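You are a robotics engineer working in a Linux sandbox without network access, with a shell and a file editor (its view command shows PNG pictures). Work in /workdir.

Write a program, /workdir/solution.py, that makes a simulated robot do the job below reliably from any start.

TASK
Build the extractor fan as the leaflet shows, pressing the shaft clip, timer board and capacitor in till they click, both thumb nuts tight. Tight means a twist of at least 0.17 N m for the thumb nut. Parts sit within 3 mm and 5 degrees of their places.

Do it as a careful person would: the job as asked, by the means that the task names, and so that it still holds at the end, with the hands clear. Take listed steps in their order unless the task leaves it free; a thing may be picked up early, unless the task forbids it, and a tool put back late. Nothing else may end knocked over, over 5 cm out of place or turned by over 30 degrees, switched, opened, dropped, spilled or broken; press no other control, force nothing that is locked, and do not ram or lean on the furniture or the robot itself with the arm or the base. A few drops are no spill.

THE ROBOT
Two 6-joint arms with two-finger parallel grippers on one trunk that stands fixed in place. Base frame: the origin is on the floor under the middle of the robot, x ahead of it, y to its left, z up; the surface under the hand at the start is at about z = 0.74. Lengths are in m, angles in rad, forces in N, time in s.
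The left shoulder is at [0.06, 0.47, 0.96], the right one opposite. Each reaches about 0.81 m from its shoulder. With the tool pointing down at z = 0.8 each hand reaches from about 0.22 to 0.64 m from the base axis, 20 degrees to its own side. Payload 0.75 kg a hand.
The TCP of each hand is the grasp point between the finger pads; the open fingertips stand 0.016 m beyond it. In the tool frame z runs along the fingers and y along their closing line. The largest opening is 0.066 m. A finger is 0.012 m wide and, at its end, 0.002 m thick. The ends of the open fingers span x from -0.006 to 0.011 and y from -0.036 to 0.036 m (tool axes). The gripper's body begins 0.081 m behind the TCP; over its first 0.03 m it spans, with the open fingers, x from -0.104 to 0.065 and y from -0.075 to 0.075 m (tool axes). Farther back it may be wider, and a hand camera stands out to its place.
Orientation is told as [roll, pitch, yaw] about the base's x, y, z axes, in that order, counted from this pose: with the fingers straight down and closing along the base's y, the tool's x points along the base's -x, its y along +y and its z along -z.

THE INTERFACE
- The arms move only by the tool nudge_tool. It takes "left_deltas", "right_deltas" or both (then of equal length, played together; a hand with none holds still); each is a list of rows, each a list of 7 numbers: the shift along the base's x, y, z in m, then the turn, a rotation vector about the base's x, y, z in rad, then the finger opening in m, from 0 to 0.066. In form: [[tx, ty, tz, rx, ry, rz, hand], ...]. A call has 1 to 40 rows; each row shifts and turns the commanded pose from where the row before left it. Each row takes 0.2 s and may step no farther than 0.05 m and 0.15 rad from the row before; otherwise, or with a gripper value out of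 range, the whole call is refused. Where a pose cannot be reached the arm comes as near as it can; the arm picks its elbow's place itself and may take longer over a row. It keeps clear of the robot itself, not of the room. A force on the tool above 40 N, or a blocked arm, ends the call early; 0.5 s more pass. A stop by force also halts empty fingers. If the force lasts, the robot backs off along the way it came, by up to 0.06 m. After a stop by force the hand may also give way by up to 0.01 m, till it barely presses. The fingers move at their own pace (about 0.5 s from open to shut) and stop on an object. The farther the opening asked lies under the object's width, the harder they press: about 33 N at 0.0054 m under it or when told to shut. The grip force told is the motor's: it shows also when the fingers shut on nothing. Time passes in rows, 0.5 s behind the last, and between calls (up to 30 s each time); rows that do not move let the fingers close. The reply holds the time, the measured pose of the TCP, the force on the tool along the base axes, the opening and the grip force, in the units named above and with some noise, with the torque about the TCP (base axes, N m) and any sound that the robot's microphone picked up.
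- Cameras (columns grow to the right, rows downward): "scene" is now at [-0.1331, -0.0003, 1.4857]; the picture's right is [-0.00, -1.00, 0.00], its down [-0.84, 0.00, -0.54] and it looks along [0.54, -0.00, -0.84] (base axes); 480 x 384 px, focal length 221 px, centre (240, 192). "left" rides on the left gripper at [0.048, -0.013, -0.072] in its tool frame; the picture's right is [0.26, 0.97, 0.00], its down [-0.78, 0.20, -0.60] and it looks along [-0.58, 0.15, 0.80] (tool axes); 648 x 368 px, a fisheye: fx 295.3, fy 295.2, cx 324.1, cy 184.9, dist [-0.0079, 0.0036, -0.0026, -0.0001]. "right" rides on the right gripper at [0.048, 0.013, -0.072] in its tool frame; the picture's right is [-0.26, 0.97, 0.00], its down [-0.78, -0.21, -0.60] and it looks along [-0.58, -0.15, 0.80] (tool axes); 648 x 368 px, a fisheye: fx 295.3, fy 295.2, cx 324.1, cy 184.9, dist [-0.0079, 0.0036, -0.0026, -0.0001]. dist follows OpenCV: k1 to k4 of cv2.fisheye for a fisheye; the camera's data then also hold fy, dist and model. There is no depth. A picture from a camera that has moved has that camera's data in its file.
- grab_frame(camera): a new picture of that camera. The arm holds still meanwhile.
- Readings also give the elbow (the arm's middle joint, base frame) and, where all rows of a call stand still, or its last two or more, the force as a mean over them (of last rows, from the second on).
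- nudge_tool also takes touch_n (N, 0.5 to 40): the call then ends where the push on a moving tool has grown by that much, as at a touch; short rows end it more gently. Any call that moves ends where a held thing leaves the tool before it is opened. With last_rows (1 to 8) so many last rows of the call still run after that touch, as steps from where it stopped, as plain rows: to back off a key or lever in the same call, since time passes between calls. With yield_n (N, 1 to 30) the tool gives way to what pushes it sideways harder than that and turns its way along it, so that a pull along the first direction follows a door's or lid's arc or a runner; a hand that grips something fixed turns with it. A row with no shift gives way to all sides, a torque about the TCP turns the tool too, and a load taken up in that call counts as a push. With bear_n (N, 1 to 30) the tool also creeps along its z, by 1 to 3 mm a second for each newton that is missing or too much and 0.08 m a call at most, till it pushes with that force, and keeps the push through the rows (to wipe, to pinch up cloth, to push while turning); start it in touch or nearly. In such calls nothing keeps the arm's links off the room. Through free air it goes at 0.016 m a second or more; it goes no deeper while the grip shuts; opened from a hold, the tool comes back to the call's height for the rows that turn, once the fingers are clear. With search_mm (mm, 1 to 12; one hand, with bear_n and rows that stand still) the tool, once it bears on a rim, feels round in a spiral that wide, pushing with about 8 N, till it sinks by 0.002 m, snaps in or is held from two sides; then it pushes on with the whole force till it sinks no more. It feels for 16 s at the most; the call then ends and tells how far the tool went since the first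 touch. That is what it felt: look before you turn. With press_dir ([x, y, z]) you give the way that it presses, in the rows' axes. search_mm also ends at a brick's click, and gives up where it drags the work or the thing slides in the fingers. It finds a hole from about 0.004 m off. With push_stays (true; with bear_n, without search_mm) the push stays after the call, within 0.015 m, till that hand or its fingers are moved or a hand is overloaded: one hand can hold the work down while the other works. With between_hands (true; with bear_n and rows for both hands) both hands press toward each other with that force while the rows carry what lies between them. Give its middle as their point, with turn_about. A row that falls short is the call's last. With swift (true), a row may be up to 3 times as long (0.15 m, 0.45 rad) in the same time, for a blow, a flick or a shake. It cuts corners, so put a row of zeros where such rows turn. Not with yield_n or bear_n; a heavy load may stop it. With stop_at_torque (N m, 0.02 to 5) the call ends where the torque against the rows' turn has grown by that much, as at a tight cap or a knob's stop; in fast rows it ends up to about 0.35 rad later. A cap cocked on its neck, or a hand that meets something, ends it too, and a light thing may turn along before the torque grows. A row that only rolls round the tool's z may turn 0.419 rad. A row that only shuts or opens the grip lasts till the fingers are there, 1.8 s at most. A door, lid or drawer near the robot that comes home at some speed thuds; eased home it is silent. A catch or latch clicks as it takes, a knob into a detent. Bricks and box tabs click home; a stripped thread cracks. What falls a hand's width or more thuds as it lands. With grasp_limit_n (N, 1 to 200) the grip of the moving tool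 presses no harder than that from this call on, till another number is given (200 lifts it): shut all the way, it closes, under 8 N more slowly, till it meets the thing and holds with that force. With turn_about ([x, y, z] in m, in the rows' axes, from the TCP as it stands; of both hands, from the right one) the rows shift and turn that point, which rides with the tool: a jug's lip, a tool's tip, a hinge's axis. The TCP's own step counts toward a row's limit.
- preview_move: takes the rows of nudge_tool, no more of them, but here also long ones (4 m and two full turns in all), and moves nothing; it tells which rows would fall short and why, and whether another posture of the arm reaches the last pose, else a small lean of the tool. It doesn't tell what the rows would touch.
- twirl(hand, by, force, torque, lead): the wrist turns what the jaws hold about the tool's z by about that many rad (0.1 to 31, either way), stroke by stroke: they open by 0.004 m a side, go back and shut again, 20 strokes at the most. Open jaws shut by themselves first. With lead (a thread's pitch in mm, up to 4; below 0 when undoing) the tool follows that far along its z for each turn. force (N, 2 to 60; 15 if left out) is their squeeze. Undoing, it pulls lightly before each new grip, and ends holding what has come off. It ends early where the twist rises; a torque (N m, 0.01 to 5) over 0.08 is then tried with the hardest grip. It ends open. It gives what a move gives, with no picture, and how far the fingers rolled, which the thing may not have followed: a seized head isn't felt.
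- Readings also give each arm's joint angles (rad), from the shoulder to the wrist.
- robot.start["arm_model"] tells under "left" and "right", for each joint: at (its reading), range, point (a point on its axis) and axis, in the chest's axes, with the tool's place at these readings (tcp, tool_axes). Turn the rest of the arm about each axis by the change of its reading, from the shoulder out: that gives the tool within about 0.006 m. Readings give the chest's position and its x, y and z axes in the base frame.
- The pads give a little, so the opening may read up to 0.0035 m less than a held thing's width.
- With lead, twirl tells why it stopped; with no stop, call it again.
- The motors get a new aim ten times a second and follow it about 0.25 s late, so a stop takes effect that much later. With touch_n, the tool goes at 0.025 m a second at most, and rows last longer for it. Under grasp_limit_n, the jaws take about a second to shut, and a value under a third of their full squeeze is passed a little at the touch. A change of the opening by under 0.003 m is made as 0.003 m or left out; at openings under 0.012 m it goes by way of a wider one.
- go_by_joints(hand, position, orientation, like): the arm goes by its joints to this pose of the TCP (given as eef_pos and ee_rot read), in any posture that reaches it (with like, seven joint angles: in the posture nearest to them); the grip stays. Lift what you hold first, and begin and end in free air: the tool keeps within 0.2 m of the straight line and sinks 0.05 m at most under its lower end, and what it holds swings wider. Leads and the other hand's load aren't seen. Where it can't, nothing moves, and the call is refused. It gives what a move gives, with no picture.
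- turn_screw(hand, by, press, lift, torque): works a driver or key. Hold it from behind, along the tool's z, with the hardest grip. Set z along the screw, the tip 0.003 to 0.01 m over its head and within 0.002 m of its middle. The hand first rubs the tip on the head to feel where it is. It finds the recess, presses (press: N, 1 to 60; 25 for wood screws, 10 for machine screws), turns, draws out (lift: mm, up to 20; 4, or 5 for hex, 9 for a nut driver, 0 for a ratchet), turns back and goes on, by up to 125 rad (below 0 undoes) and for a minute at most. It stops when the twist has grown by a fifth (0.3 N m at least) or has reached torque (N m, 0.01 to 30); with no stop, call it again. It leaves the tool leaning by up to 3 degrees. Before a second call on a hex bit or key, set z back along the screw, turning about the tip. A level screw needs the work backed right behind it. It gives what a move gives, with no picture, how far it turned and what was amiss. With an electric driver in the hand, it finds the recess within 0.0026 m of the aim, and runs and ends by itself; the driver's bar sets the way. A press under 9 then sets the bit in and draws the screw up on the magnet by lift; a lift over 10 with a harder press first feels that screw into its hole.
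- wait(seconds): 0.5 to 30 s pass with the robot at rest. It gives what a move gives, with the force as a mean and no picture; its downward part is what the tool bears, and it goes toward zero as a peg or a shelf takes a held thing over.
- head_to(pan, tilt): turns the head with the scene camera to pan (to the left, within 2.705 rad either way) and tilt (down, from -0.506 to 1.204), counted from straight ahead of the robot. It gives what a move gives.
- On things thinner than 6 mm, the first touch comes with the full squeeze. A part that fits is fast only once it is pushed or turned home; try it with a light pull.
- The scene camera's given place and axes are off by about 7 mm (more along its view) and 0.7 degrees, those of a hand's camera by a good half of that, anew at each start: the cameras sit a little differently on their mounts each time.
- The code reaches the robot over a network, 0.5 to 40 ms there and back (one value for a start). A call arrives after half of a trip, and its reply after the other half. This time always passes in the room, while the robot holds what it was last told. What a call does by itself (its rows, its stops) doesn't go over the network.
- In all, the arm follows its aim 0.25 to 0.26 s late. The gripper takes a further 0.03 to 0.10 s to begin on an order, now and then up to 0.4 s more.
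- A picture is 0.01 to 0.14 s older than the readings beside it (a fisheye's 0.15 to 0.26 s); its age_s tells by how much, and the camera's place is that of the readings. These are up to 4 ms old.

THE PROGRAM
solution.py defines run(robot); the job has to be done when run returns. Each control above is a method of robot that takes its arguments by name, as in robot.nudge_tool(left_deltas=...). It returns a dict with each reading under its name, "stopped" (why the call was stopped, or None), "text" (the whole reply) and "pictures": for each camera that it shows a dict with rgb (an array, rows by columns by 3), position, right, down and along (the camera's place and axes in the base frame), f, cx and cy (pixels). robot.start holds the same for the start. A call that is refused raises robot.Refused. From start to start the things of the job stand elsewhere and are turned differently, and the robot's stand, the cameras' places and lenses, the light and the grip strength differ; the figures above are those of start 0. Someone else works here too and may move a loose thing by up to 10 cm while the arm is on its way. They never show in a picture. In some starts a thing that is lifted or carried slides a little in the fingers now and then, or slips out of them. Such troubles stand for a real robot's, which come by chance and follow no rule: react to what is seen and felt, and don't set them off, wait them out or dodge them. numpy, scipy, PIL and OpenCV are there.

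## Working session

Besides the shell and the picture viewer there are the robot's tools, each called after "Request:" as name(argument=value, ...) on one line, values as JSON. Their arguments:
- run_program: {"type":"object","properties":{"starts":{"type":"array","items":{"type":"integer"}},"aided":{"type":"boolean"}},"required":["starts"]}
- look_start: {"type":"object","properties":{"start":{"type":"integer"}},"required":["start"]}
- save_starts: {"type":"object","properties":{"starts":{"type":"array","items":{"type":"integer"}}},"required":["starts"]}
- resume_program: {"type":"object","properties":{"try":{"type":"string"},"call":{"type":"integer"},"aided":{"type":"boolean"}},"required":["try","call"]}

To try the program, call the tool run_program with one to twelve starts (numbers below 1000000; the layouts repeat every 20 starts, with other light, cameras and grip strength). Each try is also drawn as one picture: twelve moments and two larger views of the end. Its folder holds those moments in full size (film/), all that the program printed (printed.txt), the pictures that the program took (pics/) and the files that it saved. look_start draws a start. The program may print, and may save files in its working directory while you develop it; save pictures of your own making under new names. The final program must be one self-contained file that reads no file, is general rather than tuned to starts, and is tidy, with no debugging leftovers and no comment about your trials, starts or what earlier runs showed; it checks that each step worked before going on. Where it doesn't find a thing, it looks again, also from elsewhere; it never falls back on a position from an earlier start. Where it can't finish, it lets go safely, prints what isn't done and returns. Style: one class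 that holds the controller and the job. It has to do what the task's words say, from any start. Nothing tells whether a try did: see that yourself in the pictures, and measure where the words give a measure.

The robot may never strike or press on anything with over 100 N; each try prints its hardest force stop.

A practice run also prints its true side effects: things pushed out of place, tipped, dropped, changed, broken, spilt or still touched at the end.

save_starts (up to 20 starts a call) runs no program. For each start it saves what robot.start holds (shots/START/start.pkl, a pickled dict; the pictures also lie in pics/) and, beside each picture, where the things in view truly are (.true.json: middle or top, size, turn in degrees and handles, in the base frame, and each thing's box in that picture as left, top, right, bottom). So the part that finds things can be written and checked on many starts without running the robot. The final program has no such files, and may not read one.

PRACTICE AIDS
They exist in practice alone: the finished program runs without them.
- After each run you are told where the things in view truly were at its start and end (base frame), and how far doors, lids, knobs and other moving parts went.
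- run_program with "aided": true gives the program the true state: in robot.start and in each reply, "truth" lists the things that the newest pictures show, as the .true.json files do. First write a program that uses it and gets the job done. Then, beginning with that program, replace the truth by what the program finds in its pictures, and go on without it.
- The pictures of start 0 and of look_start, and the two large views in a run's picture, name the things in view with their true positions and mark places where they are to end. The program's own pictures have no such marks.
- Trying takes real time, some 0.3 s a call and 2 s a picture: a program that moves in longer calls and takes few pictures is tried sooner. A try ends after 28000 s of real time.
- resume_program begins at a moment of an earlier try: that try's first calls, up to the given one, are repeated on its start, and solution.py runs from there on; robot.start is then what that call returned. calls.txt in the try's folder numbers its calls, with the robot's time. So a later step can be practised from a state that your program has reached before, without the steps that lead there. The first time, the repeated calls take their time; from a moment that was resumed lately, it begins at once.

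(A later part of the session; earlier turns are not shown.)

```bash
cd /workdir && cat src/c_fit.py src/cc_parts.py
```

```text
# ---------------------------------------------------------------- fitting a model to a picture

def visible_edges(view, shape, place, blockers):
    """The edges of a shape at a place that the camera can see, in the base frame."""
    eye = view["camera"][:3, 3]
    own_eye = apply(inv(place), eye)
    edges = outline(shape, own_eye)
    edges = edges[~hidden(edges[:, :3], own_eye, shape["solids"])]
    points = apply(place, edges[:, :3])
    free = in_frame(view["lens"], project(view["lens"], apply(inv(view["camera"]), points)))
    for where, solids, margin in [(view["tool"], view["fingers"], 0.8), *[(w, s, 0.3) for w, s in blockers]]:
        free &= ~hidden(apply(inv(where), points), apply(inv(where), eye), solids, margin)
    turn = place[:3, :3].T
    return np.c_[points, edges[:, 3:6] @ turn, edges[:, 6:9] @ turn, edges[:, 9]][free]


def edge_pixels(view, edges):
    """Where edges lie in the picture: pixel, tangent, normal and half width."""
    local = inv(view["camera"])
    centre, ahead, aside = (project(view["lens"], apply(local, edges[:, :3] + shift))
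                            for shift in (0, edges[:, 3:6] * 0.5, edges[:, 6:9]))
    tangent = (ahead - centre) / (norm(ahead - centre, axis=1)[:, None] + 1e-9)
    normal = np.c_[-tangent[:, 1], tangent[:, 0]]
    half = ((aside - centre) * normal).sum(1)
    normal *= np.where(half < 0, -1, 1)[:, None]
    return centre, tangent, normal, np.where(edges[:, 9] <= SLOT, np.abs(half).clip(1), 0)


def find_edges(view, edges, reach):
    """The strongest fitting edge near each model edge: its pixel, normal, offset and weight."""
    centre, tangent, normal, half = edge_pixels(view, edges)
    offsets = np.arange(-reach, reach + 0.01, 0.5)

    def slope(shift):
        spots = centre[:, None] + (offsets + shift[:, None])[..., None] * normal[:, None]
        return sum(sample(view["features"], spots + (along * tangent + 0.7 * normal)[:, None])
                   - sample(view["features"], spots + (along * tangent - 0.7 * normal)[:, None])
                   for along in (-1.3, 0, 1.3)) / 3

    kind = edges[:, 9:].astype(int)
    change = slope(-half) - (slope(half) * (kind <= SLOT)[..., None] if (kind <= SLOT).any() else 0)
    strength = np.where(kind == STEP, norm(change, axis=2), (change * CONTRAST[kind]).sum(2))
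    peaks = (strength[:, 1:-1] >= strength[:, :-2]) & (strength[:, 1:-1] >= strength[:, 2:])
    merit = peaks * np.sqrt(strength[:, 1:-1].clip(0)) * np.exp(-0.7 * (offsets[1:-1] / reach) ** 2)
    best, each = merit.argmax(1) + 1, np.arange(len(edges))
    before, top, after = (strength[each, best + k] for k in (-1, 0, 1))
    offset = offsets[best] + 0.25 * np.clip((before - after) / (before - 2 * top + after - 1e-9), -2, 2)
    weight = np.clip((top - 3) / 12, 0, 1) * (merit.max(1) > 0)
    return centre + normal * offset[:, None], normal, offset, weight


def shifted(place, axes, change):
    return axes @ pose(change[:3], change[3:]) @ inv(axes) @ place


def refine(view, shape, prior, sigma, axes, blockers, change, reaches):
    """Gauss-Newton steps on a change of the prior place, given in axes and held back by sigma."""
    local = inv(view["camera"])
    information, found, count = np.zeros((6, 6)), 0.0, 0
    for reach in reaches:
        place = shifted(prior, axes, change)
        edges = visible_edges(view, shape, place, blockers)
        count = len(edges)
        if count < 8:
            break
        target, normal, _, weight = find_edges(view, edges, reach)
        own = apply(inv(place), edges[:, :3])

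        def across(trial):
            return (project(view["lens"], apply(local @ shifted(prior, axes, trial), own)) * normal).sum(1)

        goal, start, first = (target * normal).sum(1), across(change), change
        steps = np.array([1e-2] * 3 + [1e-4] * 3)
        jacobian = np.stack([(across(change + d) - start) / s for d, s in zip(np.diag(steps), steps)], 1)
        for scale in (0.5, 0.3, 0.2, 0.2):
            miss = goal - start - jacobian @ (change - first)
            trust = weight / (1 + (miss / (scale * reach)) ** 2) ** 2 * (4 / reach ** 2)
            information = jacobian.T @ (jacobian * trust[:, None])
            change = change + np.linalg.solve(information + np.diag(sigma ** -2.0),
                                              jacobian.T @ (trust * miss) - change / sigma ** 2)
        found = (weight * np.exp(-(miss / 0.8) ** 2)).sum()
    return {"place": shifted(prior, axes, change), "change": change, "information": information,
            "found": found, "match": found / max(count, 20)}


def guesses(view, shape, prior, sigma, axes, blockers, tries):
    """Promising changes of the prior place, from a random search on a blurred picture."""
    edges = visible_edges(view, shape, prior, blockers)
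    if len(edges) < 8:
        return []
    edges = edges[::1 + len(edges) // 160]
    _, _, normal, half = edge_pixels(view, edges)
    own, local = apply(inv(axes), edges[:, :3]), inv(view["camera"]) @ axes
    kind, random = edges[:, 9].astype(int), np.random.default_rng(0)

    def scores(changes, blur):
        image = cv2.GaussianBlur(view["features"], (0, 0), blur)
        moved = own @ Rotation.from_rotvec(changes[:, 3:]).as_matrix().transpose(0, 2, 1) + changes[:, None, :3]
        pixels = project(view["lens"], apply(local, moved))
        step = normal * (half + 1.6 * blur)[:, None]
        low, middle, high = (sample(image, pixels + k * step) for k in (-1, 0, 1))
        ridge, slope = (((change * CONTRAST[kind]).sum(2)) for change in (2 * middle - low - high, high - low))
        strength = np.where(kind <= SLOT, ridge - np.abs(slope) / 2, np.where(kind == STEP, norm(high - low, axis=2), slope) / 2)
        return (np.tanh(strength.clip(0) / 20) * in_frame(view["lens"], pixels)).mean(1) \
            - 0.004 * ((changes / sigma) ** 2).sum(1)

    changes = random.normal(size=(tries, 6)) * sigma
    changes = changes[np.argsort(-scores(changes, 2.5))[:12]]
    for spread, blur in ((0.3, 2.5), (0.2, 2.0), (0.12, 1.6), (0.07, 1.2)):
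        near = changes[:, None] + random.normal(size=(12, tries // 30, 6)) * sigma * spread
        near[:, 0] = changes
        merit = scores(near.reshape(-1, 6), blur).reshape(12, -1)
        changes = near[np.arange(12), merit.argmax(1)]
    return list(changes[np.argsort(-merit.max(1))[:4]])


def fit(view, shape, prior, sigma, axes=None, blockers=(), tries=0):
    """The place near the prior where the shape matches the picture best.

    sigma tells how far it may be shifted (mm) and turned (degrees) along and about the given axes."""
    sigma = np.r_[sigma[:3], np.radians(sigma[3:])]
    axes = prior if axes is None else axes
    starts = [np.zeros(6)] + (guesses(view, shape, prior, sigma, axes, blockers, tries) if tries else [])
    fits = [refine(view, shape, prior, sigma, axes, blockers, start, (6, 4, 2.5, 2)) for start in starts]
    return max(fits, key=lambda f: f["found"] - 0.3 * ((f["change"] / sigma) ** 2).sum())



# ---------------------------------------------------------------- how the parts are held and where they go
# Per part: the width between the fingers, the height of the fingertips on it, the squeeze (N), and in how many
# turns about its axis it is the same.
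HANDLING = {"housing": (4, 40, 200, 1), "mount": (4, 10, 15, 24), "flap": (3, 48, 200, 1), "motor": (6, 25, 200, 24),
            "impeller": (16, 5, 200, 24), "clip": (15, 2.5, 200, 24), "capacitor": (25, 36, 200, 24),
            "board": (1.6, 43, 200, 1), "ring": (52, 4.5, 20, 24), "filter": (58, 4, 20, 24),
            "cover": (34.5, 28.5, 200, 2), "nut": (24, 3, 200, 24)}
# Per part: where it sits in the housing, and how far above that it first meets its seat.
SEATS = {"mount": ((*AXIS, 3), 9), "flap": ((-48.9, 64.1, 3), 48), "motor": ((*AXIS, 3), 18),
         "impeller": ((*AXIS, 25), 24), "clip": ((*AXIS, 41), 8), "capacitor": ((*SOCKET, 3), 18),
         "board": ((60, -34, 6), 13), "ring": ((*AXIS, 50.7), 6), "filter": ((*AXIS, 53), 12),
         "cover": ((0, 0, 46), 15), "nut 1": ((*STUDS[0], 72.5), 12), "nut 2": ((*STUDS[1], 72.5), 12)}
RELAY_COST = 1.5
LYING = pose((0, 0, 12.5), (0, np.pi / 2, 0)) @ pose((0, 0, -27))
PLATFORM = [box((0, 183), (-620, 620), (0, 98))]
LEAFLET = [box((x, x + 20), (-300, 400), (0, 2 * (x - 705))) for x in range(725, 900, 20)]


def kind_of(name):
    return name.split()[0]


@cache
def footprint(name):
    """Points on a part's outside, close enough together to check it against the map."""
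    points = np.vstack([corner for _, corner in SHAPES[kind_of(name)]["solids"]])
    low, high = points.min(0), points.max(0)
    grid = corners(*[np.linspace(a, b, int((b - a) / 10) + 2) for a, b in zip(low[:2], high[:2])], (low[2], high[2]))
    if HANDLING[kind_of(name)][3] > 2:
        grid = np.vstack([grid[norm(grid[:, :2], axis=1) < high[0]], circle(high[0], low[2], count=24),
                          circle(high[0], high[2], count=24)])
    return grid


@cache
def grasps(name):
    """The tool poses, in a part's own frame, by which it can be held."""
    kind = kind_of(name)
    tips = HANDLING[kind][1]

    def pinch(point, heading, lean):
        lift = 7 * np.cos(lean) + 5.5 * abs(np.sin(lean))
        return tool_at(np.add(point, (0, 0, lift)), heading, lean) @ pose((0 if kind == "nut" else -2, 0, -9))

    if kind == "housing":
        return [pinch((AXIS[0] + 54 * np.cos(a), 54 * np.sin(a), tips), a + side, lean) for a in (-0.3, 0, 0.3)
                for side in (-np.pi / 2, np.pi / 2) for lean in (0, 0.2, 0.4, 0.6)]
    if kind in ("flap", "board"):
        along = 0 if kind == "flap" else np.pi / 2
        return [pinch((0, 0, tips), along + flip, lean) for flip in (0, np.pi) for lean in (-0.4, -0.2, 0, 0.2, 0.4, 0.6)]
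    if kind == "capacitor":
        return [pinch((0, 0, tips), 0, 0)] + [tool_at((0, 0, 30), 0, lean) @ pose((-2, 0, -10))
                                              for lean in np.radians((-125, -110, -90, -70, -55, -45, -35, 45, 55, 70, 90, 110, 125))]
    if kind == "mount":
        return [pinch((0, 21, tips), 0, lean) for lean in (0, 0.2, 0.4, 0.6, 0.8)]
    headings = np.arange(12) * np.pi / 12 if kind == "cover" else (0,)
    return [pinch((0, 0, tips), heading, lean) for heading in headings for lean in (0, 0.2, 0.4, 0.6, 0.8)]


def equivalents(name, place):
    count = HANDLING[kind_of(name)][3]
    return np.array([place @ pose(turn=(0, 0, 2 * np.pi * i / count)) for i in range(count)])


def rests(name, x, y):
    """The ways in which a part can lie at a spot on the table."""
    turns = np.arange(12) * np.pi / 6
    if name == "capacitor":
        return [flat(x, y)] + [flat(x, y, yaw) @ LYING for yaw in turns]
    if name in ("cover", "housing"):
        return [flat(x, y, yaw) for yaw in turns[:6 if name == "cover" else 12]]
    return [] if name in ("flap", "board") else [flat(x, y)]
```

```bash
cd /workdir && cat src/d_robot.py
```

```text
class FanBuilder:
    """Drives both arms, keeps track of the parts and builds the fan."""

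    class Failed(Exception):
        """A step did not work."""

    def __init__(self, robot):
        self.robot = robot
        self.reading = dict(robot.start)
        self.chain = {hand: self.read_chain(hand) for hand in HANDS}
        self.zero = {hand: np.zeros(6) for hand in HANDS}
        self.mount = {hand: self.read_mount(hand) for hand in HANDS}
        self.mount_error = {hand: np.zeros(6) for hand in HANDS}
        self.aim = {hand: pose(self.read_pose(hand)[:3, 3]) @ TOOL_DOWN for hand in HANDS}
        self.opening = {hand: OPEN for hand in HANDS}
        self.lag = {hand: np.array([[0, -6, 2, 0, -20, 0], [5.5, 13, 7, 2.5, 2.5, 5]]).T / 1000 for hand in HANDS}
        self.lag_doubt = {hand: np.tile(np.diag([0.01, 0.003]) ** 2, (6, 1, 1)) for hand in HANDS}
        self.sightings = []
        self.housing_moves = 0
        self.sounds = ""
        self.where = {}
        self.fitted = []
        self.held = {hand: None for hand in HANDS}
#INIT

    # ------------------------------------------------------------ kinematics

    def read_chain(self, hand):
        arm = self.reading["arm_model"][hand]
        chest = np.eye(4)
        chest[:3, :3] = np.transpose(self.reading["chest axes"])
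        chest[:3, 3] = np.multiply(self.reading["chest position"], 1000)
        tool = pose(np.multiply(arm["tcp"], 1000), Rotation.from_matrix(np.transpose(arm["tool_axes"])).as_rotvec())
        axes = np.array(arm["axis"])[JOINTS] @ chest[:3, :3].T
        return {"at": np.array(arm["at"])[JOINTS], "range": np.array(arm["range"])[JOINTS], "tool": chest @ tool,
                "points": apply(chest, np.array(arm["point"])[JOINTS] * 1000), "axes": axes / norm(axes, axis=1)[:, None]}

    def read_pose(self, hand):
        turn = Rotation.from_euler("xyz", self.reading[hand + "_ee_rot"]).as_rotvec()
        return pose(np.multiply(self.reading[hand + "_eef_pos"], 1000), turn) @ TOOL_DOWN

    def read_mount(self, hand):
        picture = self.reading["pictures"][hand]
        turn = Rotation.from_matrix(np.transpose([picture[key] for key in ("right", "down", "along")])).as_rotvec()
        return inv(self.read_pose(hand)) @ pose(np.multiply(picture["position"], 1000), turn)

    def forward(self, hand, joints):
        """The tool pose at these joint angles, and its Jacobian."""
        chain = self.chain[hand]
        moved, points, axes = np.eye(4), np.empty((6, 3)), np.empty((6, 3))
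        for i, angle in enumerate(joints - chain["at"]):
            points[i], axes[i] = apply(moved, chain["points"][i]), moved[:3, :3] @ chain["axes"][i]
            step = pose(turn=axes[i] * angle)
            step[:3, 3] = points[i] - step[:3, :3] @ points[i]
            moved = step @ moved
        tool = moved @ chain["tool"]
        return tool, np.vstack([np.cross(axes, tool[:3, 3] - points).T, axes.T])

    def solve(self, hand, target, joints):
        """Joint angles near the given ones for a tool pose, and by how much they miss it."""
        weights = np.array([1, 1, 1, 200, 200, 200])
        low, high = self.chain[hand]["range"].T
        for _ in range(30):
            tool, jacobian = self.forward(hand, joints)
            miss = np.r_[target[:3, 3] - tool[:3, 3], cv2.Rodrigues(target[:3, :3] @ tool[:3, :3].T)[0][:, 0]] * weights
            if norm(miss) < 0.02:
                break
            jacobian = jacobian * weights[:, None]
            step = np.linalg.solve(jacobian.T @ jacobian + 20 * np.eye(6), jacobian.T @ miss)
            joints = np.clip(joints + step * min(1, 0.4 / np.abs(step).max()), low + 0.01, high - 0.01)
        return joints, norm(miss)

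    def joints(self, hand):
        """The joint angles as the motors tell them."""
        return self.solve(hand, self.read_pose(hand), np.array(self.reading[hand + "_joint angles"])[JOINTS])[0]

    def tool(self, hand):
        """Where the tool truly is."""
        return self.forward(hand, self.joints(hand) + self.zero[hand])[0]

    def width(self, hand):
        return self.reading[hand + "_width"] * 1000

    # ------------------------------------------------------------ motion

    def call(self, control, **arguments):
        try:
            reply = getattr(self.robot, control)(**arguments)
        except self.robot.Refused as refusal:
            raise self.Failed(f"{control} was refused: {refusal}") from refusal
        self.reading.update(reply)
        self.sounds += " ".join(text for text in reply["text"].split("\n") if "click" in text or "thud" in text)
        return reply

    def resync(self, hand):
        """Takes up the commanded pose again after the robot has changed it by itself."""
        self.aim[hand] = self.forward(hand, self.joints(hand) + self.lag[hand][:, 0])[0]
        self.lag_doubt[hand][:, 0, 0] += 0.02 ** 2

    def send(self, hand, aims, **options):
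        """Commands these poses one after the other; tells whether all of them were played."""
        rows, last = [], self.aim[hand]
        for aim in aims:
            shift, turn = (aim[:3, 3] - last[:3, 3]) / 1000, turn_of(aim @ inv(last))
            pieces = int(max(norm(shift) / 0.049, norm(turn) / 0.148)) + 1
            rows += [[*map(float, np.r_[shift, turn] / pieces), self.opening[hand] / 1000]] * pieces
            last = aim
        self.aim[hand] = last
        rows += [[0.0] * 6 + [self.opening[hand] / 1000]] * 2
        for first in range(0, len(rows), 40):
            reply = self.call("nudge_tool", **{hand + "_deltas": rows[first:first + 40]}, **options)
            if reply["stopped"] or "out of reach" in reply["text"]:
                self.resync(hand)
                return False
        return True

    def drive(self, hand, course, loads=None, learn=True):
        """Follows true joint angles, leading each joint by its sag and friction and by the load it is to exert."""
        start = last = self.joints(hand) + self.zero[hand]
        side, aims = np.zeros(6), []
        for i, joints in enumerate(course):
            side = np.clip(side + (joints - last) / 0.0012, -1, 1)
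            asked = joints - self.zero[hand] + self.lag[hand][:, 0] + self.lag[hand][:, 1] * side
            if loads is not None:
                asked = asked + self.forward(hand, joints)[1].T @ loads[i] / STIFFNESS
            aims.append(self.forward(hand, asked)[0])
            last = joints
        done = self.send(hand, aims)
        if done and learn:
            self.learn_lag(hand, asked, side, self.joints(hand) + self.zero[hand] - start)
        return done

    def learn_lag(self, hand, asked, side, travel):
        """A Kalman step on each joint's sag and friction."""
        behind = asked - self.joints(hand)
        for i in range(6):
            doubt = self.lag_doubt[hand][i]
            doubt += np.diag([0.0007 ** 2 + (0.012 * norm(travel[:3])) ** 2, 0.0003 ** 2])
            way = side[i] if abs(side[i]) == 1 else np.sign(travel[i]) * (abs(travel[i]) > 0.004)
            if way:
                row = np.array([1, way])
                gain = doubt @ row / (row @ doubt @ row + 0.002 ** 2)
                self.lag[hand][i] += gain * (behind[i] - row @ self.lag[hand][i])
                self.lag[hand][i, 1] = np.clip(self.lag[hand][i, 1], 0.001, 0.04)
                doubt -= np.outer(gain, row @ doubt)

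    def course(self, hand, targets):
        joints, course = self.joints(hand) + self.zero[hand], []
        for target in targets:
            joints = self.solve(hand, target, joints)[0]
            course.append(joints)
        return course

    def move(self, hand, target, pace=25.0, learn=True):
        """A straight move at so many mm a row."""
        return self.drive(hand, self.course(hand, straight(self.tool(hand), target, pace)), learn=learn)

    def settle(self, hand, target, slack=0.5, tries=6, point=(0, 0, TIP)):
        """Corrects till the given point of the tool is within slack of where the target pose puts it."""
        for _ in range(tries):
            tool = self.tool(hand)
            miss = apply(target, point) - apply(tool, point)
            if norm(miss * (1, 1, 0.6)) < slack and norm(turn_of(target @ inv(tool))) < 0.012 + 0.01 * slack:
                return True
            self.move(hand, target)
        return False

    def travel(self, hand, target, gap=25.0):
        """Goes up, across by the joints and down to the target, clear of everything known."""
        heights, skin = widened(self.heights(), 14), np.vstack([finger_skin(self.opening[hand])[::3], HAND_SKIN])
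        if self.held[hand]:
            name, hold = self.held[hand]
            skin = np.vstack([skin, apply(hold, footprint(name))])
        for _ in range(3):
            start = self.tool(hand)
            begin, end = postures(hand, np.array([within_reach(hand, start), within_reach(hand, target)]))[0]
            count = int(max(norm(target[:3, 3] - start[:3, 3]) / 30, np.abs(end - begin).max() / 0.11)) + 2
            across = [self.forward(hand, joints)[0] for joints in np.linspace(begin, end, count)]
            level = max(tool[2, 3] + gap - headroom(heights, apply(tool, skin)) for tool in across)
            across = [within_reach(hand, raised(tool, max(level, z) - tool[2, 3]))
                      for tool, z in zip(across, np.linspace(start[2, 3], target[2, 3], count))]
            if self.drive(hand, self.course(hand, straight(start, across[0], 15) + across[1:]
                                            + straight(across[-1], target, 15))):
                return
        raise self.Failed("the arm did not get through")

    def press(self, hand, target, force, rows=3, before=0.0):
        """Aims at the target and bears down on what is in the way, from one force to another."""
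        joints = self.course(hand, [target])[0]
        loads = [np.array([0, 0, -f, 0, 0, 0]) for f in np.linspace(before, force, rows + 1)[1:]]
        return self.drive(hand, [joints] * rows, loads, learn=False)

    def grip(self, hand, opening, force=None):
        self.opening[hand] = float(np.clip(opening, 0, OPEN))
        self.send(hand, [self.aim[hand]], **({} if force is None else {"grasp_limit_n": force}))
        return self.width(hand)

    # ------------------------------------------------------------ seeing and calibrating

    def look(self, hand):
        picture = self.call("grab_frame", camera=hand)["pictures"][hand]
        view = {"hand": hand, "rgb": picture["rgb"], "features": features(picture["rgb"]), "joints": self.joints(hand),
                "lens": (picture["f"], picture["fy"], picture["cx"], picture["cy"], *picture["dist"]),
                "fingers": fingers(self.width(hand)), "width": self.width(hand)}
        return self.locate_view(view)

    def camera(self, hand, joints, zero, error):
        tool = self.forward(hand, joints + zero)[0]
        return tool, tool @ pose(error[:3]) @ self.mount[hand] @ pose(turn=error[3:])

    def locate_view(self, view):
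        hand = view["hand"]
        view["tool"], view["camera"] = self.camera(hand, view["joints"], self.zero[hand], self.mount_error[hand])
        return view

    def sight_housing(self, view, sigma, tries):
        """Measures the camera against the housing and keeps that for the calibration."""
        axes = pose(self.where["housing"][:3, 3] + (0, 0, 50))
        found = fit(view, SHAPES["housing"], self.where["housing"], sigma, axes, tries=tries)
        if found["match"] < 0.5 or found["found"] < 70:
            return False
        spread = inv(found["information"] * 2 + np.diag([0.01] * 3 + [100] * 3)) + np.diag([0.15] * 3 + [0.001] * 3) ** 2
        self.sightings.append({"hand": view["hand"], "joints": view["joints"], "stand": self.housing_moves,
                               "seen": inv(view["camera"]) @ found["place"], "root": np.linalg.cholesky(inv(spread)).T})
        self.calibrate()
        return True

    def calibrate(self):
        """Finds the joints' zeros, the cameras' seats and the housing's places that fit all sightings."""
        stands = sorted({s["stand"] for s in self.sightings})
        spread = np.tile([0.02, 0.006, 0.006, 0.035, 0.03, 0.04, 2.5, 2.5, 2.5, 0.006, 0.006, 0.006], 2)
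        guess = [np.r_[self.zero[hand], self.mount_error[hand]] for hand in HANDS]
        for stand in stands:
            s = next(s for s in self.sightings if s["stand"] == stand)
            hand = s["hand"]
            place = self.camera(hand, s["joints"], self.zero[hand], self.mount_error[hand])[1] @ s["seen"]
            guess.append([place[0, 3], place[1, 3], yaw_of(place)])

        def misses(x):
            out = [x[:24] / spread]
            for s in self.sightings:
                own = x[12 * HANDS.index(s["hand"]):][:12]
                seen = self.camera(s["hand"], s["joints"], own[:6], own[6:])[1] @ s["seen"]
                true = flat(*x[24 + 3 * stands.index(s["stand"]):][:3])
                shift = apply(seen, (0, 0, 50)) - apply(true, (0, 0, 50))
                out.append(s["root"] @ np.r_[shift, cv2.Rodrigues(seen[:3, :3] @ true[:3, :3].T)[0][:, 0]])
            return np.concatenate(out)

        scale = np.r_[spread, [5, 5, 0.05] * len(stands)]
        x = least_squares(misses, np.concatenate(guess), x_scale=scale, max_nfev=8).x
        for i, hand in enumerate(HANDS):
            self.zero[hand], self.mount_error[hand] = x[12 * i:12 * i + 6], x[12 * i + 6:12 * i + 12]
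        self.where["housing"] = flat(*x[-3:])
        return misses(x)[24:].reshape(-1, 6)
```

```bash
cd /workdir && cat src/e_handle.py
```

```text
    # ------------------------------------------------------------ planning

    def heights(self, *without):
        things = [(flat(0, 0), PLATFORM + LEAFLET)]
        return relief(things + [(place, SHAPES[kind_of(name)]["solids"]) for name, place in self.where.items()
                                if name not in without])

    def maps(self, *without):
        """Height maps for the fingers (tight and roomy) and for the rest of the hand."""
        heights = self.heights(*without)
        return [widened(heights, margin) for margin in (2, 6, 8)]

    def blockers(self, view, *without):
        things = [(place, SHAPES[kind_of(name)]["solids"]) for name, place in self.where.items()
                  if name not in without and norm(place[:2, 3] - view["camera"][:2, 3]) < 350]
        held = self.held[view["hand"]]
        if held and held[0] not in without:
            things.append((view["tool"] @ held[1], SHAPES[kind_of(held[0])]["solids"]))
        return things

    def gape(self, name):
        return min(OPEN, HANDLING[kind_of(name)][0] + 14)

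    def options(self, hand, name, place, maps, lean_cost=2.0, holds=None):
        """For each grasp of a part at a place: the least cost and the tool pose that has it."""
        holds = np.array(grasps(name) if holds is None else holds)
        tools = equivalents(name, place)[None] @ holds[:, None]
        every = tools.reshape(-1, 4, 4)
        costs = (strain(hand, every) + strain(hand, raised(every, 45))) / 2 + lean_cost * lean_of(every) ** 2 \
            + np.where(np.abs(every[:, 2, 1]) > 0.14, np.inf, 0)
        costs, skin = costs.reshape(len(holds), -1), finger_skin(self.gape(name))
        least, chosen = np.full(len(holds), np.inf), tools[:, 0].copy()
        for i in range(len(holds)):
            for k in np.argsort(costs[i]):
                if costs[i, k] >= least[i]:
                    break
                tight, roomy, wide = (headroom(heights, apply(tools[i, k], points))
                                      for heights, points in zip(maps, (skin, skin, HAND_SKIN)))
                cost = costs[i, k] + (np.inf if tight < 0.3 or wide < 4 else (roomy < 0.3) + 0.5 * (wide < 15))
                if cost < least[i]:
                    least[i], chosen[i] = cost, tools[i, k]
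        return least, chosen

    def free_places(self, name, keep_off=()):
        """Places on the table, within reach, where a part could be put down."""
        big = name in ("cover", "housing")
        things = [(place, SHAPES["housing"]["solids"]) for place in keep_off]
        heights = widened(np.maximum(self.heights(name), relief(things)), 22)
        step = 60 if big or name == "capacitor" else 30
        places = [place for x in range(240, 560, step) for y in range(-420, 421, step) for place in rests(name, x, y)]
        return [place for place in places if headroom(heights, apply(place, footprint(name))) > -1]

    def route(self, name, goals, lean_cost, keep_off=()):
        """The first leg of the best way to one of the goals, by regrasping on the table if need be.

        It gives the hand, its pose at the pick, the place to go to and whether that is a goal."""
        maps = self.maps(name)

        def rate(place, lean):
            costs, tools = zip(*[self.options(hand, name, place, maps, lean) for hand in HANDS])
            return np.concatenate(costs), np.concatenate(tools)

        places = [self.where[name], *goals]
        here, tools = rate(places[0], 2.0)
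        costs = [here] + [rate(goal, lean_cost)[0] for goal in goals]
        if min((here + cost).min() for cost in costs[1:]) > here.min() + min(c.min() for c in costs[1:]) + RELAY_COST:
            places += self.free_places(name, keep_off)
            costs += [rate(place, 2.0)[0] + 0.2 for place in places[len(costs):]]
        costs, spots = np.array(costs), np.array([place[:2, 3] for place in places])
        legs = np.array([(cost + costs).min(1) + norm(spots - spot, axis=1) / 600 for cost, spot in zip(costs, spots)])
        totals, before = dijkstra(legs + RELAY_COST, indices=0, return_predecessors=True)
        end = first = 1 + totals[1:1 + len(goals)].argmin()
        if not np.isfinite(totals[end]):
            raise self.Failed(f"there is no way to carry the {name}")
        while before[first] != 0:
            first = before[first]
        best = (costs[0] + costs[first]).argmin()
        self.note("route", name, HANDS[2 * best // len(here)], totals[end], lean_of(tools[best]), places[first][:3, 3], first == end)
        return HANDS[2 * best // len(here)], tools[best], places[first], first == end

    def seat(self, name):
        """Where a part belongs; the impeller and the clip go where the shaft was seen."""
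        point = np.array(SEATS[name][0], float)
        base = {"impeller": "motor", "clip": "impeller", "filter": "ring"}.get(name)
        if base in self.fitted:
            point[:2] = apply(inv(self.where["housing"]), self.where[base][:3, 3])[:2]
        return self.where["housing"] @ pose(point)

    # ------------------------------------------------------------ handling

    def park(self, hand):
        target = tool_at((300, 540 if hand == "left" else -540, 960), 0)
        if norm(self.tool(hand)[:3, 3] - target[:3, 3]) > 40:
            self.travel(hand, target)

    def put(self, name, place):
        """Notes where a part is; what is fitted goes along with the housing."""
        if name == "housing" and name in self.where:
            for other in self.fitted:
                self.where[other] = place @ inv(self.where[name]) @ self.where[other]
        self.where[name] = place

    def spot(self, view, name, sigma, tries=600):
        """Measures a part that lies near its known place; tells whether it is there."""
        place = self.where[name]
        axes = pose(apply(place, footprint(name).mean(0)))
        found = fit(view, SHAPES[kind_of(name)], place, np.array(sigma, float), axes, self.blockers(view, name), tries)
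        self.note("spot", name, found)
        if found["match"] < 0.35:
            return False
        self.put(name, found["place"])
        return True

    def check_hold(self, hand, view, sigma=(1.5, 0.6, 1.5, 1, 3, 1)):
        """Measures how the part lies in the fingers; tells whether it is still there."""
        name, hold = self.held[hand]
        found = fit(view, SHAPES[kind_of(name)], view["tool"] @ hold, np.array(sigma, float), view["tool"] @ pose((2, 0, 9)),
                    self.blockers(view, name), 600)
        self.note("hold", name, found)
        if found["match"] < 0.3:
            return False
        self.held[hand] = name, inv(view["tool"]) @ found["place"]
        return True

    def pick(self, hand, name, tool):
        """Takes a part, looking at it on the way, and lifts it a little."""
        width, _, squeeze, _ = HANDLING[kind_of(name)]
        self.park(OTHER[hand])
        hold = inv(tool) @ self.where[name]
        rise = apply(self.where[name], footprint(name))[:, 2].max() + 12 - apply(tool, (7, 0, TIP))[2]
        self.opening[hand] = OPEN
        self.travel(hand, within_reach(hand, raised(tool, rise + 12)))
        loose = name in ("flap", "board")
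        if not self.spot(self.look(hand), name, (5, 5, 1, 0.3 + loose, 0.3 + loose, 4)):
            raise self.Failed(f"the {name} is not where it was")
        self.opening[hand] = self.gape(name)
        self.settle(hand, raised(self.where[name] @ inv(hold), rise - 6), 1.0, 3)
        self.spot(self.look(hand), name, (1.5, 1.5, 1, 0.3, 0.3, 1))
        tool = self.where[name] @ inv(hold)
        self.move(hand, raised(tool, 3), 6)
        self.settle(hand, tool, 0.6, 4)
        self.look(hand)
        got = self.grip(hand, 0, squeeze)
        self.held[hand] = name, inv(self.tool(hand)) @ self.where.pop(name)
        self.note("grip", name, got, self.reading[hand + "_finger_force"], twist_of(inv(tool) @ self.tool(hand)))
        self.move(hand, within_reach(hand, raised(self.tool(hand), 30)), 6)
        return self.check_hold(hand, self.look(hand), (3, 1, 2, 2, 4, 4) if name == "housing" else (1.5, 0.6, 1.5, 1, 3, 1))

    def release(self, hand, rise=35):
        name, hold = self.held[hand]
        self.where[name], self.held[hand] = self.tool(hand) @ hold, None
        self.grip(hand, self.width(hand) + 10)
        self.move(hand, within_reach(hand, raised(self.tool(hand), rise)), 8)

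    def posed(self, hand, place):
        """The best of the like places for the part in the hand."""
        name, hold = self.held[hand]
        cost, tool = self.options(hand, name, place, self.maps(), holds=[inv(hold)])
        if not np.isfinite(cost[0]):
            tools = equivalents(name, place) @ inv(hold)
            tool = [tools[np.argmin(strain(hand, tools) + 10 * np.abs(tools[:, 2, 1]))]]
            self.note("no clear pose")
        return tool[0] @ hold

    def load(self, hand):
        return self.reading[hand + "_mean force"][2]

    def lower(self, hand, target, force=5.0, step=5.0):
        """Goes down toward the target till something bears that force; tells how far above it the tool stays."""
        free = self.load(hand)
        for _ in range(30):
            gap = self.tool(hand)[2, 3] - target[2, 3]
            if gap < 0.3 or self.load(hand) - free > force:
                break
            self.move(hand, raised(target, max(gap - step, -1)), 1.5, learn=False)
            self.note("lower", self.tool(hand)[:3, 3] - target[:3, 3], self.reading[hand + "_mean force"])
        return self.tool(hand)[2, 3] - target[2, 3]

    def bear(self, hand, target, force):
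        """Presses down, following what gives way; tells how far above the target the tool ends."""
        before = 0.0
        for level in [*np.linspace(0, force, 2 + int(force / 8))[1:], force]:
            gap = self.tool(hand)[2, 3] - target[2, 3]
            self.press(hand, raised(target, gap), level, 3, before)
            before = level
            self.note("bear", level, self.tool(hand)[:3, 3] - target[:3, 3], self.reading[hand + "_mean force"])
        gap = self.tool(hand)[2, 3] - target[2, 3]
        self.press(hand, self.tool(hand), 1, 2, before)
        return gap

    def set_down(self, hand, place):
        name = self.held[hand][0]
        place = self.posed(hand, place)
        self.travel(hand, raised(place, 10) @ inv(self.held[hand][1]))
        self.check_hold(hand, self.look(hand))
        tool = place @ inv(self.held[hand][1])
        self.settle(hand, raised(tool, 4), 1.0, 2)
        self.lower(hand, raised(tool, -3), 3 + 4 * (name == "housing"), 3)
        self.release(hand)
        self.where[name] = place

    def bring(self, name, goals, lean_cost, keep_off=()):
        """Takes a part, regrasping it as needed, till a hand holds it in a way fit for one of the goals."""
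        for _ in range(5):
            hand, tool, place, final = self.route(name, goals(), lean_cost, keep_off)
            self.pick(hand, name, tool)
            if final:
                return hand, place
            self.set_down(hand, place)
        raise self.Failed(f"the {name} could not be brought near")

    def insert(self, hand, name):
        """Lowers the held part into its seat; tells how far above it the part stays."""
        entry = SEATS[name][1]
        turn = inv(self.seat(name)) @ self.posed(hand, self.seat(name))

        def target(height=0.0):
            return raised(self.seat(name) @ turn @ inv(self.held[hand][1]), height)

        self.travel(hand, within_reach(hand, target(max(entry + 15, 70 - SEATS[name][0][2]))))
        for sigma in ((3, 3, 1, 0.3, 0.3, 2), (1, 1, 0.5, 0.2, 0.2, 0.5)):
            view = self.look(hand)
            self.check_hold(hand, view)
            self.spot(view, "housing", sigma)
            self.settle(hand, target(entry + 12), 1.0, 2)
            self.settle(hand, target(entry + 4), 0.4, 5, self.held[hand][1][:3, 3])
        self.look(hand)
        gap = self.lower(hand, target(-2), 6) - 2
        self.note("inserted", name, gap)
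        self.look(hand)
        return target(), gap

    def fit_part(self, name, force):
        hand, _ = self.bring(name, lambda: [self.seat(name)], 12.0)
        target, gap = self.insert(hand, name)
        self.sounds = ""
        gap = self.bear(hand, target, force)
        self.note("pressed", name, gap, self.sounds)
        self.check_hold(hand, self.look(hand), (2, 1, 4, 2, 3, 2))
        self.release(hand)
        self.fitted.append(name)
        self.grip(hand, OPEN)
        view = self.look(hand)
        self.spot(view, "housing", (2, 2, 1, 0.3, 0.3, 1))
        self.spot(view, name, (2, 2, 2, 1.5, 1.5, 1.5))
        self.note("seated", name, twist_of(inv(self.where["housing"]) @ self.where[name])[:3], np.degrees(tilt_of(self.where[name])))

    def note(self, *what):
        pass
```

```bash
cd /workdir && cat dev/hooks.py dev/e3.py build.py
```

```text
import pickle, time, traceback
np.set_printoptions(precision=2,suppress=True,linewidth=220)
NAMES={'fan housing':'housing','draught flap':'flap','rubber motor mount':'mount','fan motor':'motor','blue impeller':'impeller','grey inlet ring':'ring','round lint filter':'filter','grille cover':'cover','red shaft clip':'clip','timer board':'board','capacitor':'capacitor','thumb nut':'nut','small slotted holder':'holder','leaflet':'leaflet'}
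class Dev(FanBuilder):
    def __init__(self,robot):
        self.f=open('out.txt','w'); self.n=0; self.views=[]; self.truth=robot.start.get('truth',[]); self.t0=time.process_time()
        super().__init__(robot)
    def log(self,*a): print('[%d %.0fs]'%(self.n,self.reading['t']),*[round(float(x),2) if isinstance(x,(float,np.floating)) else x for x in a],file=self.f,flush=True)
    def call(self,control,**k):
        r=super().call(control,**k); self.n+=1
        if control=='grab_frame': self.pic={a:b for a,b in r['pictures'][k['camera']].items() if a!='rgb'}
        if r.get('truth'): self.truth=r['truth']
        if control!='grab_frame':
            odd=[l for l in r['text'].split('\n') if l and not l.startswith(('t:','left_','right_','chest','head','left joints','right joints'))]
            if odd or r['stopped']: self.log('  !!',control,r['stopped'],odd)
        return r
    def look(self,hand,*a,**k):
        v=super().look(hand,*a,**k); v['n']=self.n; v['pic']=self.pic; v['read']={a:b for a,b in self.reading.items() if a.startswith(hand)}
        import copy
        self.views.append({**{a:b for a,b in v.items() if a not in('features','fingers','rgb')},'jpg':cv2.imencode('.png',v['rgb'])[1],'truth':self.truth,'where':copy.deepcopy(self.where),'held':copy.deepcopy(self.held),'fitted':list(self.fitted)})
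        return v
    def tr(self,name):
        return [(np.array(t['centre'])*1000,t['yaw'],t['tilt']) for t in self.truth if NAMES.get(t['name'])==name]
    def true_place(self,name,i=0):
        c,yaw,tilt=self.tr(name)[i]; yaw=np.radians(yaw)
        if name=='housing': return flat(c[0],c[1],yaw)@pose((0,-11.5,0))
        return flat(c[0],c[1],yaw,750. if name in('flap','board') else TABLE)
    def save(self):
        self.log('cpu',time.process_time()-self.t0)
        pickle.dump(dict(views=self.views,zero=self.zero,merr=self.mount_error,mount=self.mount,lag=self.lag,chain=self.chain),open('views.pkl','wb'))
    def state(self,name):
        pickle.dump({k:v for k,v in self.__dict__.items() if k not in('robot','f','views','reading')},open(name,'wb'))
def _note(self,*w):
    out=[]
    for x in w:
        if isinstance(x,dict): out+=[x['change'][:3],np.degrees(x['change'][3:]),'found %.0f match %.2f'%(x['found'],x['match'])]; self.views[-1].setdefault('fits',[]).append((w[1],x['place']))
        else: out.append(x)
    self.log(*out)
Dev.note=_note
def calib(b,h):
    H=b.where['housing']; c=H[:3,3]; az=bearing(h,c)
    for dh,lean,back,z in ((0,0.1,40,170),(0.9,0.0,20,140),(-0.9,0.0,20,140),(0,0.5,110,130),(0.7,0.45,90,150),(-0.7,0.45,90,150),(1.9,0,10,140),(-1.9,0,10,140)):
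        hd=az+dh; T0=tool_at(c+[0,0,z]-back*np.array([np.cos(hd),np.sin(hd),0]),hd,lean); T=within_reach(h,T0)
        if not np.isfinite(strain(h,T[None])[0]) or (norm(T-T0)>60 and abs(dh)>1): continue
        b.travel(h,T); v=b.look(h); n=sum(s['hand']==h for s in b.sightings)
        ok=b.sight_housing(v,(10,10,6,3,3,3) if n<3 else (3,3,3,1,1,1),3000 if n<3 else 600)
        if not ok: b.log('sight failed',dh,lean)
    b.log(h,b.zero[h]*1000,b.mount_error[h][:3],b.mount_error[h][3:]*1000,b.where['housing'][:2,3],norm(b.calibrate(),axis=1))
def take_truth(b):
    for n in NAMES.values():
        for i,(c,yaw,tilt) in enumerate(b.tr(n)):
            if n=='leaflet': continue
            T=b.true_place(n,i)
            if n=='capacitor': T=T@pose((0,0,12.5),(0,np.pi/2,0))@pose((0,0,-27))
            if n=='board': T=T@pose((-5.5,0,0),(0,0.02,0))
            k=n
            if n=='nut': k='nut 1' if 'nut 1' not in b.where or norm(b.where['nut 1'][:2,3]-T[:2,3])<5 else 'nut 2'
            b.where.setdefault(k,T)
def aided_start(b):
    take_truth(b)
    for h in HANDS: b.park(h)
    for h in HANDS:
        for y in(100,400):
            b.travel(h,tool_at((380,y if h=='left' else -y,1020),0,0.2)); b.look(h); take_truth(b)
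        b.park(h)
    b.log(sorted(b.where))
def run(robot):
    b=Dev(robot)
    try: experiment(b)
    except Exception: b.log(traceback.format_exc()); print('EXC',traceback.format_exc()[-300:])
    b.save()
def true_rel(b,n):
    if b.tr(kind_of(n)) and b.tr('housing'):
        for c,yaw,tilt in b.tr(kind_of(n)): b.log('TRUE',n,apply(inv(b.true_place('housing')),c),round(yaw-b.tr('housing')[0][1]),tilt,'H',b.tr('housing')[0][:2])
def experiment(b):
    aided_start(b); calib(b,'left'); b.park('left'); calib(b,'right')
    for n,f in(('mount',6),('flap',4),('motor',8),('impeller',6),('clip',24),('capacitor',24),('board',24),('ring',3),('filter',5),('cover',4)):
        b.log('=====',n); b.state(f'state{b.n}.pkl')
        try: b.fit_part(n,f); true_rel(b,n)
        except b.Failed as e: b.log('FAILED',e)
import sys,glob,re
src=''.join(open(f).read() for f in sorted(glob.glob('src/*.py')))
import os
for tag in ('PARTS','INIT'):
    f=f'src/{tag}.txt'; src=src.replace(f'#{tag}\n',open(f).read() if os.path.exists(f) else '')
open('core.py','w').write(src)
if len(sys.argv)>1: src=src+open('dev/hooks.py').read()+open(sys.argv[1]).read()
open('solution.py','w').write(src); compile(src,'solution.py','exec')
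```

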